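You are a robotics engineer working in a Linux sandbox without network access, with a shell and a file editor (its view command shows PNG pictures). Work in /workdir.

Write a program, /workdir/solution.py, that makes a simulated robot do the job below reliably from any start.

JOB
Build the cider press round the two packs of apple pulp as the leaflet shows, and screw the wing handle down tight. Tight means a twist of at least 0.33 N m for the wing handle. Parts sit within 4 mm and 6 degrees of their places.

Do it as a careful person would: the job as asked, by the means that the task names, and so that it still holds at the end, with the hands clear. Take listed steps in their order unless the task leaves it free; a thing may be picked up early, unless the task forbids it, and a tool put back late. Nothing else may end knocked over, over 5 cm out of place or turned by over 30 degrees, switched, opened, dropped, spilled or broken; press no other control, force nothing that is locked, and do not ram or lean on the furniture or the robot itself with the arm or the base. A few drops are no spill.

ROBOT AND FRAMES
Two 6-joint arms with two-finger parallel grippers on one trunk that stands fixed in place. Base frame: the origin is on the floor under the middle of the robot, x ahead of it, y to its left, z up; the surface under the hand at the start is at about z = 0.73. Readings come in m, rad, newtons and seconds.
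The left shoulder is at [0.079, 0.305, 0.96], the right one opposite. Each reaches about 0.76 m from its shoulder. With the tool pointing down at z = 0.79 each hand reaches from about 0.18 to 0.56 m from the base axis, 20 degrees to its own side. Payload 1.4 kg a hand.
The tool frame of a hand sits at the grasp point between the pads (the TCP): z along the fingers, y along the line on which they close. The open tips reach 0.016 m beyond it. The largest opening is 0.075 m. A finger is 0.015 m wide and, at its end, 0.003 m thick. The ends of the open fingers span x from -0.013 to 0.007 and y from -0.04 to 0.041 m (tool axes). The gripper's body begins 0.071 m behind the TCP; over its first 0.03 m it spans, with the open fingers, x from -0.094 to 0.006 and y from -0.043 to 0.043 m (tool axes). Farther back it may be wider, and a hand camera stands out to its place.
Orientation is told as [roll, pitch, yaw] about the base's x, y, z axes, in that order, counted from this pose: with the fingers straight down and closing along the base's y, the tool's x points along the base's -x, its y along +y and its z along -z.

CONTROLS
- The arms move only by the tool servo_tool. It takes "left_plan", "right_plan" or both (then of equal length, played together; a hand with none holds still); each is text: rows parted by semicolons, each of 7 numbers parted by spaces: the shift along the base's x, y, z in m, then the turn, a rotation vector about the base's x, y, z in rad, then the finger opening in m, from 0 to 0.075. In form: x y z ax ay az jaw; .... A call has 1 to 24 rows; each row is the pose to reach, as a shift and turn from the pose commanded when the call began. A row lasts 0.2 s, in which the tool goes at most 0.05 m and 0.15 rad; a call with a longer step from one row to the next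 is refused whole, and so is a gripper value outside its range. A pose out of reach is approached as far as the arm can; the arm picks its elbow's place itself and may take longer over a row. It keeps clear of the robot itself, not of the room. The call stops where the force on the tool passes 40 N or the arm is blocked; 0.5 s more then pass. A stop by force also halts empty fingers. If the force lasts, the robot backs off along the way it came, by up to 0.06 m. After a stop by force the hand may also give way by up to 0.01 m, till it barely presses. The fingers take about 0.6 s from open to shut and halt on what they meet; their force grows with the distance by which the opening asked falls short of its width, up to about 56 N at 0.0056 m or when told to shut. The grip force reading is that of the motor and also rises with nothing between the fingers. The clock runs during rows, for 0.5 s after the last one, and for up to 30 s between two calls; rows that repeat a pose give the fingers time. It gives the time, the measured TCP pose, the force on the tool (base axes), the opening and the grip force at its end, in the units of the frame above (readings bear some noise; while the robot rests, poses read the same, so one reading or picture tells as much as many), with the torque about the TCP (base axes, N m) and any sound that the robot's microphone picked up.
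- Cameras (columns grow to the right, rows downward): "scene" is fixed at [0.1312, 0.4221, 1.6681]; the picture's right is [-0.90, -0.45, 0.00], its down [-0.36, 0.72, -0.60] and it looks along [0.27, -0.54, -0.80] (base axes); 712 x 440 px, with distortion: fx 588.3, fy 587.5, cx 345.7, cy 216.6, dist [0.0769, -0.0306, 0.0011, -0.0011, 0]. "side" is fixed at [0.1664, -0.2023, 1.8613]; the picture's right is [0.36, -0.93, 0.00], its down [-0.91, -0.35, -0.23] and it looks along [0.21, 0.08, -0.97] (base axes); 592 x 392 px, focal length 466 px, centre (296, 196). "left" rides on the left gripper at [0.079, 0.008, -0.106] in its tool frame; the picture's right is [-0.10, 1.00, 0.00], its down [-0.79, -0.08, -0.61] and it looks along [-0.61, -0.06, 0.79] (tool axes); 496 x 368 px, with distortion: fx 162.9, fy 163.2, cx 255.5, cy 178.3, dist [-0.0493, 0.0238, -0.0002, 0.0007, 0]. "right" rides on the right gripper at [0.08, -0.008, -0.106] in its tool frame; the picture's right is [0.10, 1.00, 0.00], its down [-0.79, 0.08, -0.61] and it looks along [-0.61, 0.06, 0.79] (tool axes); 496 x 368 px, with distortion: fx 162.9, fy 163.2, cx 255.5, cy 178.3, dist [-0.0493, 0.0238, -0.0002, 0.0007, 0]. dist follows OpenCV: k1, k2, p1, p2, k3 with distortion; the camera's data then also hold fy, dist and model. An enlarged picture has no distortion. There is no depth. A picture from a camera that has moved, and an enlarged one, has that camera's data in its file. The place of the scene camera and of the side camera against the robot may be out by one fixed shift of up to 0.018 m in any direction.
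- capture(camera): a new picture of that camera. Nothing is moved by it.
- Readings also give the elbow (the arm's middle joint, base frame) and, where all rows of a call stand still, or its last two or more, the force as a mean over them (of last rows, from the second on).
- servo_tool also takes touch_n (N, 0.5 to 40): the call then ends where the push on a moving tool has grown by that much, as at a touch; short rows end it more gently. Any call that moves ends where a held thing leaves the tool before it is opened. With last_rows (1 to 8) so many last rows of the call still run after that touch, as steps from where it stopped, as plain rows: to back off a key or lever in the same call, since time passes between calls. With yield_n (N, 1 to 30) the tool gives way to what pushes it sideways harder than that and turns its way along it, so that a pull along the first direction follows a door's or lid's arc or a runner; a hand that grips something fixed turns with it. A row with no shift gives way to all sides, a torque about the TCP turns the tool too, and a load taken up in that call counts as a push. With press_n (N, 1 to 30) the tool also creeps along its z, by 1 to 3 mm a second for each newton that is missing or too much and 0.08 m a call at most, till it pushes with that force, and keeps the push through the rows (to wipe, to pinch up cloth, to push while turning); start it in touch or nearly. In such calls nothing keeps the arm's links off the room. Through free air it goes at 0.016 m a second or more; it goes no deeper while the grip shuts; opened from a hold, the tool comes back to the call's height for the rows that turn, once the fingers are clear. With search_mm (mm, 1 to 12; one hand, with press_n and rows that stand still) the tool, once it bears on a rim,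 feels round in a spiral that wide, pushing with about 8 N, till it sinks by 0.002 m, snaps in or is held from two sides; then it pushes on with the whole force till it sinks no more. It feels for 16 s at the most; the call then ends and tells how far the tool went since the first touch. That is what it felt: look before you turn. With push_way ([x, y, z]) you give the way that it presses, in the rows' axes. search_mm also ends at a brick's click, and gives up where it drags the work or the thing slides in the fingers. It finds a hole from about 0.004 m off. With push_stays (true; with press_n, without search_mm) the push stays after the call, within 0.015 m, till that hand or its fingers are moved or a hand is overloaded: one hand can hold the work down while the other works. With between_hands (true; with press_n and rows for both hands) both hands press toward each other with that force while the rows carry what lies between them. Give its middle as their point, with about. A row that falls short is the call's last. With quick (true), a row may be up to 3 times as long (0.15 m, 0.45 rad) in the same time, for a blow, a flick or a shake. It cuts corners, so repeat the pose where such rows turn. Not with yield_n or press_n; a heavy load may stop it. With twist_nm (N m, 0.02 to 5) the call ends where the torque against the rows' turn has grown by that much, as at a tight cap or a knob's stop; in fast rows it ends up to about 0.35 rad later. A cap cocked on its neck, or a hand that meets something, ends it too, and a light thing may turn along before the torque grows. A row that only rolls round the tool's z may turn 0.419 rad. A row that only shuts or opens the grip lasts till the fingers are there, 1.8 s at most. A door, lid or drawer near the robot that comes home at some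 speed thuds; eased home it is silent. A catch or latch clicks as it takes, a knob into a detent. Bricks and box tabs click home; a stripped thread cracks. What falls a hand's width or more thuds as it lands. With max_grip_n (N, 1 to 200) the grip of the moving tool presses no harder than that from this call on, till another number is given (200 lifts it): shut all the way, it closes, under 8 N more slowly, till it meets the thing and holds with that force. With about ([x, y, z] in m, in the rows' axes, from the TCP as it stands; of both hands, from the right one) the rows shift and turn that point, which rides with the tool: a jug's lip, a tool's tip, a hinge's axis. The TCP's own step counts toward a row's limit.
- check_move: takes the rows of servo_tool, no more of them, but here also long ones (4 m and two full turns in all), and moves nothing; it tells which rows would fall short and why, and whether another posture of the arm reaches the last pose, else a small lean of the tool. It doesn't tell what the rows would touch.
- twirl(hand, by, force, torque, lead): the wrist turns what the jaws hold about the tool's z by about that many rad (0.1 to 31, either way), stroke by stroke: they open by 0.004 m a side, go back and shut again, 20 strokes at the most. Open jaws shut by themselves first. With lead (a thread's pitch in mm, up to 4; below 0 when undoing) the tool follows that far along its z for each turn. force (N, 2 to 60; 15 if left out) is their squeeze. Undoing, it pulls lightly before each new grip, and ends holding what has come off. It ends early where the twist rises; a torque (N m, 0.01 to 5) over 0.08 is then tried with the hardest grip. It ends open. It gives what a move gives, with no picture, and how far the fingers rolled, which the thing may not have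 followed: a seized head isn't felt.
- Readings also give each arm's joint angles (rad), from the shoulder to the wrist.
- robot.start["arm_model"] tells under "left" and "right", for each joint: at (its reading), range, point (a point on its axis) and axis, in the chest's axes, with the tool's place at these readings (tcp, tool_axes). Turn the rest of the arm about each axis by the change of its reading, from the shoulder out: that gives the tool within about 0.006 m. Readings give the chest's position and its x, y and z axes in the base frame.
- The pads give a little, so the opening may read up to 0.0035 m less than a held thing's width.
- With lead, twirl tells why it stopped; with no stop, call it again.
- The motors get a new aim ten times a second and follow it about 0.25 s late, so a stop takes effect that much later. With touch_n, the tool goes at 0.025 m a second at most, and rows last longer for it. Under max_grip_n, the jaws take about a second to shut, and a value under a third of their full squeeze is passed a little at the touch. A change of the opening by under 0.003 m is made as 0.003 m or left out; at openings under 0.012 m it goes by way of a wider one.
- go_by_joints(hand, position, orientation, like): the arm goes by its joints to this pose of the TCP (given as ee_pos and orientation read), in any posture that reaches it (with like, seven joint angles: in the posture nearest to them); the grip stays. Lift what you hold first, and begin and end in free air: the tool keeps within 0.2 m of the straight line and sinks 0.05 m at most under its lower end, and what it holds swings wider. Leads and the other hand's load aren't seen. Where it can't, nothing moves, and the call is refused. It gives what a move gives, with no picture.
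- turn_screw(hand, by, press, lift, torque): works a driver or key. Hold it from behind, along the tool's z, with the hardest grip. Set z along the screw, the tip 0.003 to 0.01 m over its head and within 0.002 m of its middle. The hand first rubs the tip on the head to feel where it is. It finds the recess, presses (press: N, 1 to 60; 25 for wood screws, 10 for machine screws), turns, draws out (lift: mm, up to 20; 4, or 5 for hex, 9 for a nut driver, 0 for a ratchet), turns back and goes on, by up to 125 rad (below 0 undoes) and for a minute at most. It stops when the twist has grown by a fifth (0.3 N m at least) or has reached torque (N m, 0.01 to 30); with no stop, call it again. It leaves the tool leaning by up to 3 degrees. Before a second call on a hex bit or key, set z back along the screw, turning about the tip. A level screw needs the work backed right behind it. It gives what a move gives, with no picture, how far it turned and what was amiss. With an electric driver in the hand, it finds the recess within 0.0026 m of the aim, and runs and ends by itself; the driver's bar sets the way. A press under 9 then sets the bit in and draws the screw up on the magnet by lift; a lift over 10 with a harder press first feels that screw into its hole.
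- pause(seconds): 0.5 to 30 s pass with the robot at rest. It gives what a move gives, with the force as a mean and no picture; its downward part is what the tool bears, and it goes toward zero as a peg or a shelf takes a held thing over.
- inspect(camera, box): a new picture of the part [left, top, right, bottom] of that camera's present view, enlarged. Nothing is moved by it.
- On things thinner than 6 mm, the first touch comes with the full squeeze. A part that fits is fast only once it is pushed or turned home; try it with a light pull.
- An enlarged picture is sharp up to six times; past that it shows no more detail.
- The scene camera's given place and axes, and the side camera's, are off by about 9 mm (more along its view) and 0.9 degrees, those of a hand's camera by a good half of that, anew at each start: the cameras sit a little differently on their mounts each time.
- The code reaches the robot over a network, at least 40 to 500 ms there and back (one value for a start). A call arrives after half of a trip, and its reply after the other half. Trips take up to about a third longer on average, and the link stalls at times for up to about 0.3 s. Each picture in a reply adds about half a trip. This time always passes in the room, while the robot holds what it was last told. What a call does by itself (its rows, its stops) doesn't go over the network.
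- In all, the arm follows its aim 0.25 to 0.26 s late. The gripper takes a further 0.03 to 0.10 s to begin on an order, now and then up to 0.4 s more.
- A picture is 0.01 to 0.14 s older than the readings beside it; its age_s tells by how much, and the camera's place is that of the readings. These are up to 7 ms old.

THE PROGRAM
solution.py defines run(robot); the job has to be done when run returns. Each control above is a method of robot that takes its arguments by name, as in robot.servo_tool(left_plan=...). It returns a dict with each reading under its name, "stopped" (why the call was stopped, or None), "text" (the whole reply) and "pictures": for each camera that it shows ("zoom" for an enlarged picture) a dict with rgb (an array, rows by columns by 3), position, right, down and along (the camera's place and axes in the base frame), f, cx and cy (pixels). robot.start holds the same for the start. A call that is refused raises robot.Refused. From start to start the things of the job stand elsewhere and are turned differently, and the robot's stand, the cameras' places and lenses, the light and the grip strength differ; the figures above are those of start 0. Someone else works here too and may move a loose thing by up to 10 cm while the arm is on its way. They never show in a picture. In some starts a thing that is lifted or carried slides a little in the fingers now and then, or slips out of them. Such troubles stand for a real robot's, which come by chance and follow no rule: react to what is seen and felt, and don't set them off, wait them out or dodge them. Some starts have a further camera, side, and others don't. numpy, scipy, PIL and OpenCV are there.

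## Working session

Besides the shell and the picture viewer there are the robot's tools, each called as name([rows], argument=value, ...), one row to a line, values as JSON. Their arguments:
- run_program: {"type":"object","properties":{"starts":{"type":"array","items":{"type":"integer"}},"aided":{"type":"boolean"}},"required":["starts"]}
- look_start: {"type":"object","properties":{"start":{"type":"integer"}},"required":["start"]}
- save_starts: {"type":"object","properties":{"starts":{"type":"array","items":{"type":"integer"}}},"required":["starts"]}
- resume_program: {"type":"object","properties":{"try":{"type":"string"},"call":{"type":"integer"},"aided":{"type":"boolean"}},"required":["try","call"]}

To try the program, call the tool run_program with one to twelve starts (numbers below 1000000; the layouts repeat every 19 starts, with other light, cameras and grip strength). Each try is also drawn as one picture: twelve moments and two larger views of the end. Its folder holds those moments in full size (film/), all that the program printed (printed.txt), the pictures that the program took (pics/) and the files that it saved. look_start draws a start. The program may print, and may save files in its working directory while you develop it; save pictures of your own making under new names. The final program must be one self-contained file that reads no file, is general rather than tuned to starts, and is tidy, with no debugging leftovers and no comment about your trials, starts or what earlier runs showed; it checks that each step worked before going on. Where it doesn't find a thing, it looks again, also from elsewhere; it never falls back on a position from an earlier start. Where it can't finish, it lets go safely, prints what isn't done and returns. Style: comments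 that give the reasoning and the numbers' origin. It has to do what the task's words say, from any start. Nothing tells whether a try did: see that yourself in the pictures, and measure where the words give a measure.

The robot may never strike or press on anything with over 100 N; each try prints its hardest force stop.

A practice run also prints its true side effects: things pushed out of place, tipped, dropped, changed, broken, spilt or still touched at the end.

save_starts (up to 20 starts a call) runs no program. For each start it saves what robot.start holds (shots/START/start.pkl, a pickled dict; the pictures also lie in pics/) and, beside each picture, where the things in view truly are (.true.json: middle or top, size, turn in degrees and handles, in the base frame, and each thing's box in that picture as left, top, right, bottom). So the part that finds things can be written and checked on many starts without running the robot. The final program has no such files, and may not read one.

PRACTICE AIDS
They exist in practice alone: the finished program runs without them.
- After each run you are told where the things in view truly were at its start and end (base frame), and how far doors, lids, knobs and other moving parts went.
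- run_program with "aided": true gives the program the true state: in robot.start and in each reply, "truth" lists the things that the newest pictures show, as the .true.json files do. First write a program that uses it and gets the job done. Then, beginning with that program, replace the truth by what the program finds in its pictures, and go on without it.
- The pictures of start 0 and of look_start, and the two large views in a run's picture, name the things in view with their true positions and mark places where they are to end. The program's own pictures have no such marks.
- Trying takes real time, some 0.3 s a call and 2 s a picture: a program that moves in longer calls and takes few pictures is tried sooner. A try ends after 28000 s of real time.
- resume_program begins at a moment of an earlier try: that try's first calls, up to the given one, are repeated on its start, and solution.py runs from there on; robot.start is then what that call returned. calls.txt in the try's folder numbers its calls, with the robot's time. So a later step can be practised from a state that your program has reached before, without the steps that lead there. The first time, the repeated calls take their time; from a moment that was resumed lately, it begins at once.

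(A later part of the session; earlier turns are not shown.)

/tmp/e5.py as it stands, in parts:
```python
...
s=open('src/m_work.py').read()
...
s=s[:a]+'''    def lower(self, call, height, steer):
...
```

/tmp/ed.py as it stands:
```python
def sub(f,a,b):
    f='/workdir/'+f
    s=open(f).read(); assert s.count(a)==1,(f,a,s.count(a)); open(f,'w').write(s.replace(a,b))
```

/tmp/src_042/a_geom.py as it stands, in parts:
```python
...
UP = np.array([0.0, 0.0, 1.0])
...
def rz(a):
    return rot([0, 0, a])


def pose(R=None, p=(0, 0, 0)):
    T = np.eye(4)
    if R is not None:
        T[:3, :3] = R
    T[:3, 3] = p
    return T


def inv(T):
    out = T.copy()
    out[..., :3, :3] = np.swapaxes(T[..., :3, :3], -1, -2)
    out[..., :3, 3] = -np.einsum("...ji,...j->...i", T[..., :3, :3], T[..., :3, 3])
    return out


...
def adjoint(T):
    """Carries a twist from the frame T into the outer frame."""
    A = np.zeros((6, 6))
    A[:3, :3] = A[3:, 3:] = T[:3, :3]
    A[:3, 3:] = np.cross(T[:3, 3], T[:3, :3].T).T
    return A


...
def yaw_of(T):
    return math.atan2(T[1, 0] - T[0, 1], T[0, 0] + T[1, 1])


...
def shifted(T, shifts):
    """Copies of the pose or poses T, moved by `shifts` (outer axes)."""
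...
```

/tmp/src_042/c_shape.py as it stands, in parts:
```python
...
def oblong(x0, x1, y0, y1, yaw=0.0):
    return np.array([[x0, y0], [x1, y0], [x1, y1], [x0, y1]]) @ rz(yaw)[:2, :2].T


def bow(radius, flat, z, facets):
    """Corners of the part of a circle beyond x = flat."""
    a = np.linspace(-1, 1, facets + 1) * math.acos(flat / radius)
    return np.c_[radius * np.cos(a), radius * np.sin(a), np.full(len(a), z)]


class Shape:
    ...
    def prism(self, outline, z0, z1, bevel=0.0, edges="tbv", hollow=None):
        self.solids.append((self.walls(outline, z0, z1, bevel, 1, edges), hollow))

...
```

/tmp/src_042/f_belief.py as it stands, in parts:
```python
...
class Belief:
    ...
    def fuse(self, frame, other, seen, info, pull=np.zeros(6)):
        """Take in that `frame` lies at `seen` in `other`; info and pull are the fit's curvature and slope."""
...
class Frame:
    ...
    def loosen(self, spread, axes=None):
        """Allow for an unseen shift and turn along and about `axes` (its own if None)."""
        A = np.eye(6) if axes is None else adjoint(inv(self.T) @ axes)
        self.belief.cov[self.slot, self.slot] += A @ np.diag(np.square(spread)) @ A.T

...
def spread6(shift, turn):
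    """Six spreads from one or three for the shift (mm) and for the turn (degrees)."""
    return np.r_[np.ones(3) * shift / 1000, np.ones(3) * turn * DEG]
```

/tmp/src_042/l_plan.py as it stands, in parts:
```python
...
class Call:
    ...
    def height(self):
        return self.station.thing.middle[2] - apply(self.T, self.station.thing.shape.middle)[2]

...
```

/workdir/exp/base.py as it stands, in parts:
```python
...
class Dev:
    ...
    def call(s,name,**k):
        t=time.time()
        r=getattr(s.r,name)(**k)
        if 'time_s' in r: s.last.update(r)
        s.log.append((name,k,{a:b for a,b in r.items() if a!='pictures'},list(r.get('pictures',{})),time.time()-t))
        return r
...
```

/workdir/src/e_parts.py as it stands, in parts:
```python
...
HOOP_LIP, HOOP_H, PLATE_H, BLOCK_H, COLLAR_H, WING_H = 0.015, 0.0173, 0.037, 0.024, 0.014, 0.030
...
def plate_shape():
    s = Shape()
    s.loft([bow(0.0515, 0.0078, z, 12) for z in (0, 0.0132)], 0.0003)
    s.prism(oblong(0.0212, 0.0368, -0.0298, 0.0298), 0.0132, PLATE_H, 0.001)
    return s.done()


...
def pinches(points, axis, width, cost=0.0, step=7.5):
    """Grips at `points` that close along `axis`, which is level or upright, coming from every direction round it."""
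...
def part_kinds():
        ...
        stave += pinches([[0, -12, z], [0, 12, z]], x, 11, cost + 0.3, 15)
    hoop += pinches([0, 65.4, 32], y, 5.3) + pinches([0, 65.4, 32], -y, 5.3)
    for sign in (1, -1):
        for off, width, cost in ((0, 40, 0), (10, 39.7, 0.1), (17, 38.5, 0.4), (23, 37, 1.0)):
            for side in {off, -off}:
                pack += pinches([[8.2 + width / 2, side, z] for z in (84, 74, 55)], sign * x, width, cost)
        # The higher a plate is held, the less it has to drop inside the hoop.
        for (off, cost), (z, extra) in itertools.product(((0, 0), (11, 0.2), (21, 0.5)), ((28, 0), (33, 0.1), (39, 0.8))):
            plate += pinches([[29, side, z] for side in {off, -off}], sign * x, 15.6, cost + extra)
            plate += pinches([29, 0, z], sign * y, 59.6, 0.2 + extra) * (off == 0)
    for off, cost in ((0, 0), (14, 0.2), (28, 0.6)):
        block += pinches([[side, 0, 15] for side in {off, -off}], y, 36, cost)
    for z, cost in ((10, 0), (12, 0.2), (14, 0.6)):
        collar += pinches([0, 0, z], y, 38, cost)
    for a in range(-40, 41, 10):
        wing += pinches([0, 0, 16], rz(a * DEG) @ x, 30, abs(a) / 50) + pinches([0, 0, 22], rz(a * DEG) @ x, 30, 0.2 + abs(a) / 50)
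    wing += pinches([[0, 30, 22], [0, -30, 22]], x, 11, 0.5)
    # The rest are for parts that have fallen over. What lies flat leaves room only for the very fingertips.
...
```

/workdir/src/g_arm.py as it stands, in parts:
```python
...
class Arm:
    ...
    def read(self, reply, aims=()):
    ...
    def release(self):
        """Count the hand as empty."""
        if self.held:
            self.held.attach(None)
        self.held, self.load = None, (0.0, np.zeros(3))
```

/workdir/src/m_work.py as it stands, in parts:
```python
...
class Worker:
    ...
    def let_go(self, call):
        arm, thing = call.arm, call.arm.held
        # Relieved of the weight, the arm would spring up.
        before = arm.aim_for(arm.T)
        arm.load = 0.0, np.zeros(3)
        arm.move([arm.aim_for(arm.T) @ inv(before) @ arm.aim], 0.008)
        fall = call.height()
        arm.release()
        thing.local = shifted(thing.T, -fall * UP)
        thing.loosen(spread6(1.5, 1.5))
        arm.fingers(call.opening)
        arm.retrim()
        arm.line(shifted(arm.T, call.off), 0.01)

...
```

View /tmp/m.png

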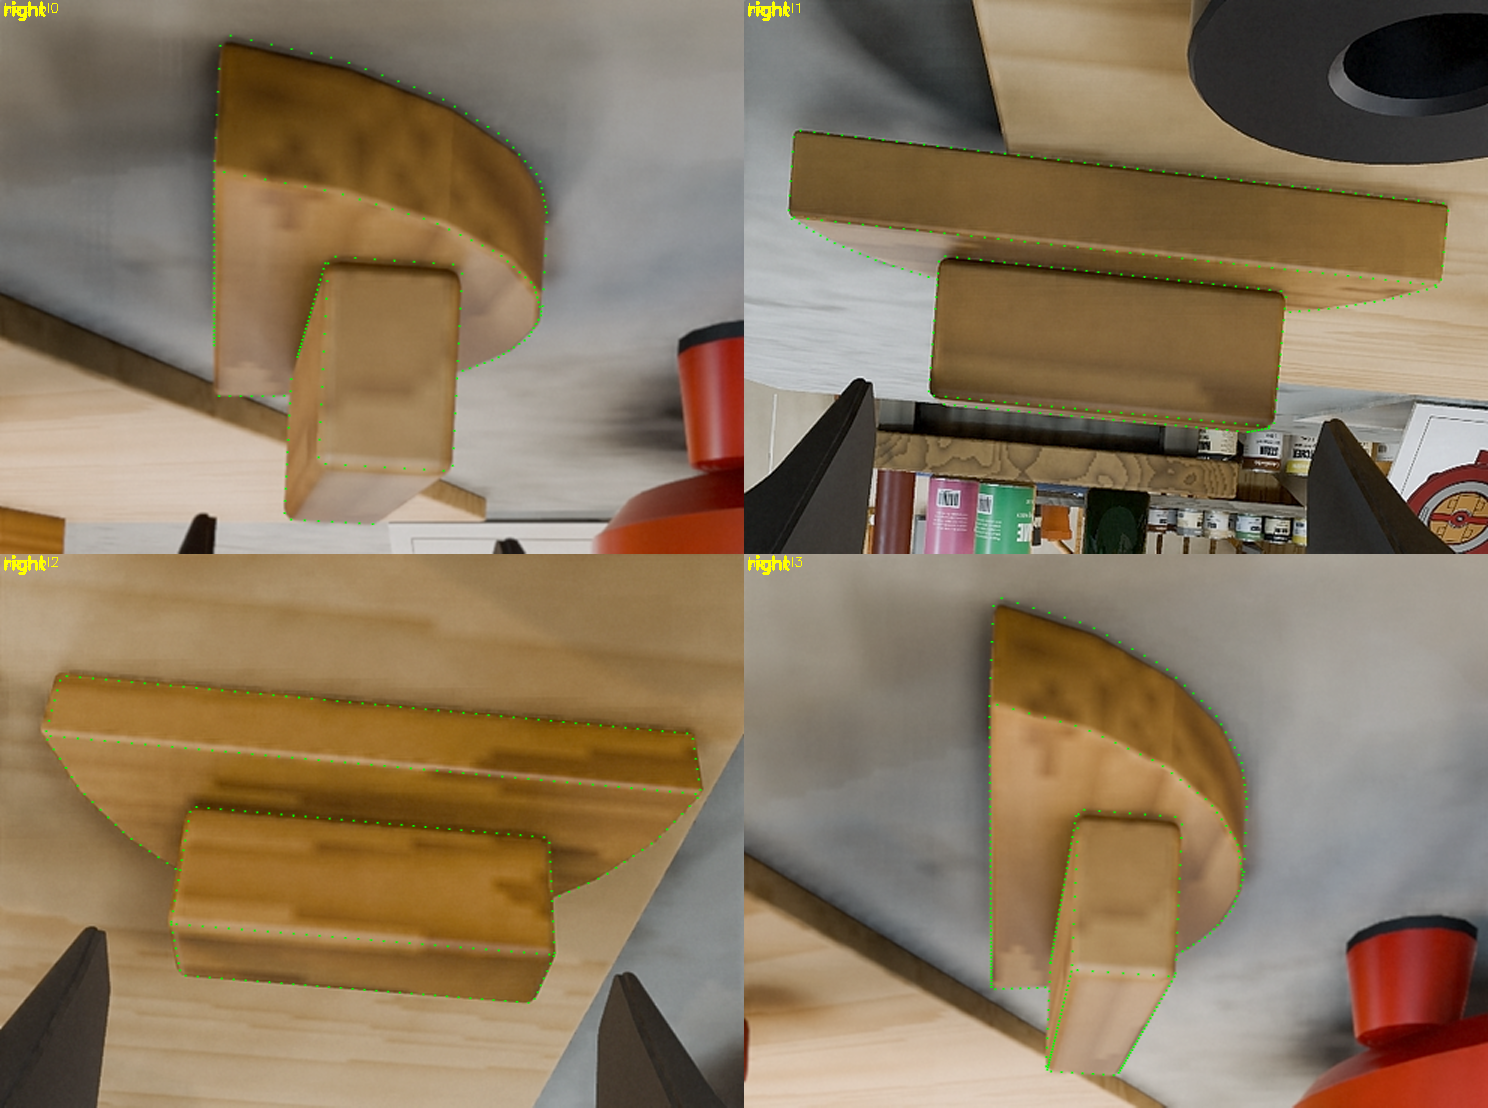

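```bash
cd /workdir; cat > /tmp/e2.py <<'E'
exec(open('/tmp/ed.py').read())
sub('src/e_parts.py','''bow(0.0515, 0.0078, z, 12) for z in (0, 0.0132)], 0.0003)
    s.prism(oblong(0.0212, 0.0368, -0.0298, 0.0298), 0.0132, PLATE_H, 0.001)''','''bow(0.0514, 0.0077, z, 12) for z in (0, 0.013)], 0.0003)
    s.prism(oblong(0.0203, 0.036, -0.0299, 0.0299), 0.013, PLATE_H, 0.001)''')
sub('src/e_parts.py','pinches([[29, side, z] for side in {off, -off}], sign * x, 15.6,','pinches([[28.15, side, z] for side in {off, -off}], sign * x, 15.7,')
sub('src/e_parts.py','pinches([29, 0, z], sign * y, 59.6,','pinches([28.15, 0, z], sign * y, 59.8,')
sub('src/m_work.py','''        fall = call.height()
        arm.release()
        thing.local = shifted(thing.T, -fall * UP)
        thing.loosen(spread6(1.5, 1.5))
''','''        fall, base = call.height(), call.station.base
        arm.release()
        thing.local = shifted(thing.T, -fall * UP)
        thing.loosen(spread6(1.5, 1.5))
        # It now lies level on what is under it; a camera alone can't tell its height from its distance as well.
        A, level = adjoint(inv(pose(None, thing.middle)) @ thing.T), 1 / spread6([np.inf, np.inf, 0.6], [1, 1, np.inf]) ** 2
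        self.cell.belief.fuse(thing, base, inv(base.T) @ call.T @ pose(rz(yaw_of(inv(call.T) @ thing.T))), A.T @ np.diag(level) @ A)
''')
E
python3 /tmp/e2.py; cat src/c_shape.py; grep -n "^def " src/a_geom.py; cat exp/ckpt.py
```

```text
# -------------------------------------------------------------------- shapes
class Convex:
    """The points with normals @ x <= offsets, and within `radius` of an upright axis if given."""

    def __init__(self, normals, offsets, radius=None, centre=(0, 0)):
        self.normals, self.offsets = np.array(normals, float), np.array(offsets, float)
        self.radius, self.centre = radius, np.array(centre, float)

    def span(self, origin, rays):
        """Where the rays origin + t * rays go in and come out."""
        along = rays @ self.normals.T
        along = np.where(np.abs(along) < 1e-12, 1e-12, along)
        t = (self.offsets - self.normals @ origin) / along
        enter, leave = np.where(along < 0, t, -1e9).max(1), np.where(along > 0, t, 1e9).min(1)
        if self.radius:
            o, d = origin[:2] - self.centre, rays[:, :2]
            a, b = (d * d).sum(1) + 1e-15, d @ o
            root = np.sqrt(np.maximum(b * b - a * (o @ o - self.radius ** 2), 0))
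            enter, leave = np.maximum(enter, (-b - root) / a), np.minimum(leave, (-b + root) / a)
        return enter, leave

    def distance(self, pts):
        """Signed distance of points, a lower bound near the corners."""
        d = (pts @ self.normals.T - self.offsets).max(-1)
        if self.radius:
            d = np.maximum(d, np.linalg.norm(pts[..., :2] - self.centre, axis=-1) - self.radius)
        return d


def slab(z0, z1, radius=None, centre=(0, 0)):
    return Convex([-UP, UP], [-z0, z1], radius, centre)


def oblong(x0, x1, y0, y1, yaw=0.0):
    return np.array([[x0, y0], [x1, y0], [x1, y1], [x0, y1]]) @ rz(yaw)[:2, :2].T


def bow(radius, flat, z, facets):
    """Corners of the part of a circle beyond x = flat."""
    a = np.linspace(-1, 1, facets + 1) * math.acos(flat / radius)
    return np.c_[radius * np.cos(a), radius * np.sin(a), np.full(len(a), z)]


class Shape:
    """A part as solids (each less an optional hollow) and as samples of its edges.

    An edge sample is a row of: point, tangent, the normals of its two faces,
    the radius to which the edge is rounded, the number of its stretch, and how it
    shows: 0 always, 1 only as a contour, 2 never.
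    """

    def __init__(self, step=0.002):
        self.step = step
        self.solids, self.barrels, self.edges = [], [], np.zeros((0, 15))

    def add_edge(self, pts, tangent, n1, n2, bevel, soft=0):
        rows = np.zeros((len(pts), 15))
        rows[:, 0:3], rows[:, 3:6], rows[:, 6:9], rows[:, 9:12] = pts, tangent, n1, n2
        # Samples share a number, and so their errors, in stretches of about 20 mm.
        stretch = np.arange(len(pts)) * max(1, round(len(pts) * self.step / 0.02)) // len(pts)
        rows[:, 12], rows[:, 13], rows[:, 14] = bevel, len(self.edges) + stretch, soft
        self.edges = np.vstack([self.edges, rows])

    def line(self, a, b, n1, n2, bevel=0.0, soft=0):
        a, b = np.array(a, float), np.array(b, float)
        n = max(1, int(norm(b - a) / self.step + 0.137))
        self.add_edge(a + np.outer((np.arange(n) + 0.5) / n, b - a), unit(b - a), n1, n2, bevel, soft)

    def arc(self, radius, z, face, side=1, bevel=0.0, centre=(0, 0)):
        n = max(16, int(2 * math.pi * radius / self.step + 0.137))
        a = 2 * math.pi * (np.arange(n) + 0.5) / n
        out = np.c_[np.cos(a), np.sin(a), np.zeros(n)]
        self.add_edge(radius * out + [*centre, z], np.cross(UP, out), side * out, face * UP, bevel)

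    def walls(self, outline, z0, z1, bevel=0.0, side=1, edges="tbv"):
        """Top, bottom and vertical edges of an upright prism; returns the prism."""
        pts = np.c_[outline, np.zeros(len(outline))]
        normals = [unit(np.cross(b - a, UP)) for a, b in zip(pts, np.roll(pts, -1, 0))]
        for k, (a, b) in enumerate(zip(pts, np.roll(pts, -1, 0))):
            n, before = side * normals[k], side * normals[k - 1]
            if "t" in edges:
                self.line(a + z1 * UP, b + z1 * UP, n, UP, bevel)
            if "b" in edges:
                self.line(a + z0 * UP, b + z0 * UP, n, -UP, bevel)
            if "v" in edges:
                self.line(a + z0 * UP, a + z1 * UP, n, before, bevel)
        return Convex(normals + [-UP, UP], [n @ a for n, a in zip(normals, pts)] + [-z0, z1])

    def prism(self, outline, z0, z1, bevel=0.0, edges="tbv", hollow=None):
        self.solids.append((self.walls(outline, z0, z1, bevel, 1, edges), hollow))

    def bore(self, radius, z0, z1, bevel=0.0, edges="tb"):
        for key, z, face in (("t", z1, 1), ("b", z0, -1)):
            if key in edges:
                self.arc(radius, z, face, -1, bevel)
        return slab(-1, 1, radius)

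    def cylinder(self, radius, z0, z1, bevel=0.0, edges="tbv", hollow=None, centre=(0, 0)):
        for key, z, face in (("t", z1, 1), ("b", z0, -1)):
            if key in edges:
                self.arc(radius, z, face, 1, bevel, centre)
        if "v" in edges:
            self.barrels.append((radius, z0 + bevel, z1 - bevel, centre))
        self.solids.append((slab(z0, z1, radius, centre), hollow))

    def loft(self, rings, bevel=0.0, crease=0.8):
        """A convex body through rings of corners (anticlockwise about the way they are stacked).

        Edges whose faces meet at less than `crease` rad count only as contours.
        """
        rings = np.array(rings, float)
        after = np.roll(rings, -1, 1)
        sides = np.cross(after[1:] - rings[:-1], rings[1:] - after[:-1])
        sides /= np.linalg.norm(sides, axis=2, keepdims=True)
        ends = [sign * unit(np.cross(rings[k], after[k]).sum(0)) for sign, k in ((-1, 0), (1, -1))]
        for i, j in np.ndindex(rings.shape[:2]):
            below = sides[i - 1, j] if i else ends[0]
            above = sides[i, j] if i < len(sides) else ends[1]
            edges = [(after[i, j], below, above)]
            if i < len(sides):
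                edges.append((rings[i + 1, j], sides[i, j], sides[i, j - 1]))
            for end, n1, n2 in edges:
                self.line(rings[i, j], end, n1, n2, bevel, n1 @ n2 > math.cos(crease))
        normals = np.vstack([sides.reshape(-1, 3), ends])
        self.solids.append((Convex(normals, (rings.reshape(-1, 3) @ normals.T).max(0)), None))

    def done(self):
        """Work out the bounding box and the points by which contact is tested."""
        pts = [self.edges[:, :3]]
        for radius, z0, z1, centre in self.barrels:
            n = max(6, int(2 * math.pi * radius / 0.012))
            a, z = np.meshgrid(2 * math.pi * np.arange(n) / n, np.arange(z0, z1, 0.005))
            pts.append(np.c_[radius * np.cos(a.ravel()) + centre[0], radius * np.sin(a.ravel()) + centre[1], z.ravel()])
        pts = np.vstack(pts)
        self.low, self.high = pts.min(0), pts.max(0)
        self.middle, self.radius = (self.low + self.high) / 2, norm(self.high - self.low) / 2
        self.corners = np.array([np.where(k, self.high, self.low) for k in np.ndindex(2, 2, 2)])
        self.points = pts[np.unique(np.round(pts / max(0.004, self.step)), axis=0, return_index=True)[1]]
        return self

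    def outline(self, eye):
        """The edge samples that face the eye: points, tangents, edge numbers, the points before rounding."""
        e = self.edges
        ray = e[:, :3] - eye
        front1, front2 = (ray * e[:, 6:9]).sum(1) < 0, (ray * e[:, 9:12]).sum(1) < 0
        contour = front1 != front2
        # A rounded edge shows its contour, or its highlight, a little inside the sharp corner.
        middle = e[:, 6:9] + e[:, 9:12]
        out = np.where(contour[:, None], np.cross(ray, e[:, 3:6]), middle)
        out *= (np.where((out * middle).sum(1) < 0, -1, 1) / (np.linalg.norm(out, axis=1) + 1e-12))[:, None]
        inset = middle / np.maximum(1 + (e[:, 6:9] * e[:, 9:12]).sum(1), 0.3)[:, None]
        seen = (contour & (e[:, 14] < 2)) | (front1 & (e[:, 14] == 0))
        parts = [np.c_[e[:, :3] + e[:, 12:13] * (out - inset), e[:, 3:6], e[:, 13], e[:, :3]][seen]]
        for k, (radius, z0, z1, centre) in enumerate(self.barrels):
            to_eye = eye[:2] - centre
            n = max(1, int((z1 - z0) / self.step + 0.137))
            for side in (-1, 1):
                a = math.atan2(to_eye[1], to_eye[0]) + side * math.acos(min(1, radius / (norm(to_eye) + 1e-9)))
                x, y = centre[0] + radius * math.cos(a), centre[1] + radius * math.sin(a)
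                rows = np.tile([x, y, 0, 0, 0, 1, -100.0 * (2 * k + 1 + (side > 0)), x, y, 0], (n, 1))
                rows[:, 2] = rows[:, 9] = z0 + (z1 - z0) * (np.arange(n) + 0.5) / n
                parts.append(rows)
        rows = np.vstack(parts)
        return rows[:, :3], rows[:, 3:6], rows[:, 6], rows[:, 7:]

    def depth(self, origin, rays, graze=0.0):
        """First t at which each of the unit rays is inside the part for longer than `graze`."""
        first = np.full(len(rays), 1e9)
        to_middle = self.middle - origin
        near = np.nonzero(to_middle @ to_middle - (rays @ to_middle) ** 2 < self.radius ** 2)[0]
        for solid, hollow in self.solids if len(near) else ():
            enter, leave = solid.span(origin, rays[near])
            enter = np.maximum(enter, 0)
            if hollow is not None:
                h0, h1 = hollow.span(origin, rays[near])
                enter = np.where((h0 <= enter + graze) & (h1 > enter), h1, enter)
            first[near] = np.where(leave - enter > graze, np.minimum(first[near], enter), first[near])
        return first

    def distance(self, pts):
        d = np.full(pts.shape[:-1], 1e9)
        for solid, hollow in self.solids:
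            ds = solid.distance(pts)
            d = np.minimum(d, ds if hollow is None else np.maximum(ds, -hollow.distance(pts)))
        return d


def clearance(a, poses_a, b, poses_b, cap):
    """The gap between two shapes, up to `cap`, for each pair of poses [n, 4, 4] or [4, 4]."""
    a_in_b = (inv(poses_b) @ poses_a).reshape(-1, 4, 4)
    gaps = np.full(len(a_in_b), cap)
    sides = ((a, b, a_in_b), (b, a, inv(a_in_b)))
    near = np.ones(len(gaps), bool)
    for one, other, T in sides:
        box = apply(T, one.corners)
        near &= ((box.min(1) < other.high + cap) & (box.max(1) > other.low - cap)).all(1)
    near = np.nonzero(near)[0]
    for chunk in np.array_split(near, len(near) // 200 + 1) if len(near) else ():
        for one, other, T in sides:
            pts = apply(T[chunk], one.points)
            k, j = np.nonzero(((pts > other.low - cap) & (pts < other.high + cap)).all(2))
            np.minimum.at(gaps, chunk[k], other.distance(pts[k, j]))
    return gaps


18:def rot(v):
23:def rotvec(R):
27:def rx(a):
31:def ry(a):
35:def rz(a):
39:def pose(R=None, p=(0, 0, 0)):
47:def inv(T):
54:def apply(T, pts):
60:def nudged(T, twist):
65:def twist_of(T):
69:def adjoint(T):
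77:def turned(T, v, about):
83:def blend(A, B, s):
88:def gap(A, B):
93:def unit(v):
98:def norm(v):
102:def wrap(a, period=2 * math.pi):
106:def yaw_of(T):
110:def tilt_of(T):
114:def shifted(T, shifts):
import pickle,copyreg,zlib
def _mine(c): return isinstance(c,type) and globals().get(c.__name__) is c and c.__module__==Arm.__module__
def _blank(c): return c.__new__(c)
def _view(d):
    v=View.__new__(View); v.__dict__.update(d); v.rgb=cv2.imdecode(v.rgb,1); v.colour=colour_of(v.rgb); return v
def _named(kinds):
    d={'cls:'+k:v for k,v in globals().items() if _mine(v)}
    d.update({'PALM':PALM,'SH':SHOULDER,'STALK':STALK,'F1':FINGERS[1],'F-1':FINGERS[-1],**{'L%d'%j:s for j,s in LIMBS}})
    for k,v in kinds.items(): d['kind:'+k]=v; d['shape:'+k]=v.shape
    d['kinds']=kinds; d['robot']=globals().get('REC'); return d
class _Call:
    def __init__(s,f): s.f=f
    def __call__(s,*a): return s.f(*a)
_CALLS={'blank':_Call(_blank),'view':_Call(_view)}
def save(name,obj,cell):
    ids={id(v):k for k,v in {**_named(cell.kinds),**_CALLS}.items() if v is not None}
    class P(pickle.Pickler):
        def persistent_id(s,o): return ids.get(id(o))
        def reducer_override(s,o):
            if type(o) is View: return _CALLS['view'],({**o.__dict__,'fields':{},'colour':None,'rgb':cv2.imencode('.png',o.rgb)[1]},)
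            if _mine(type(o)): return _CALLS['blank'],(type(o),),o.__dict__
            return NotImplemented
    with open(name,'wb') as f: P(f).dump(obj)
_KINDS=[]
def load(name):
    if not _KINDS: _KINDS.append(part_kinds())
    d={**_named(_KINDS[0]),**_CALLS}
    class U(pickle.Unpickler):
        def persistent_load(s,k): return d.get(k)
    return U(open(name,'rb')).load()
```

```bash
cd /workdir && ls && wc -l src/* && cat mk.sh
```

```text
__pycache__
count.txt
devlib.py
drops
exp
fake.py
lg
mk.sh
mont.py
pics
replay.py
resume.txt
runs
scenes
shots
solution.py
src
start0
tr.py
   121 src/a_geom.py
    80 src/b_kin.py
   207 src/c_shape.py
    88 src/d_view.py
   247 src/e_parts.py
   111 src/f_belief.py
   224 src/g_arm.py
   141 src/h_sight.py
   213 src/i_cell.py
   153 src/j_route.py
   316 src/k_find.py
   204 src/k_hunt.py
   331 src/l_plan.py
    89 src/l_tip.py
   310 src/m_work.py
   162 src/n_wing.py
    34 src/z_job.py
  3031 total
#!/bin/bash
# mk.sh exp/eX.py : development build ; mk.sh final : the real thing
cd /workdir
if [ "$1" = final ]; then cat src/*.py > solution.py; else cat src/*.py exp/dev.py exp/wbase.py "$@" > solution.py; fi
python3 -m py_compile solution.py
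```

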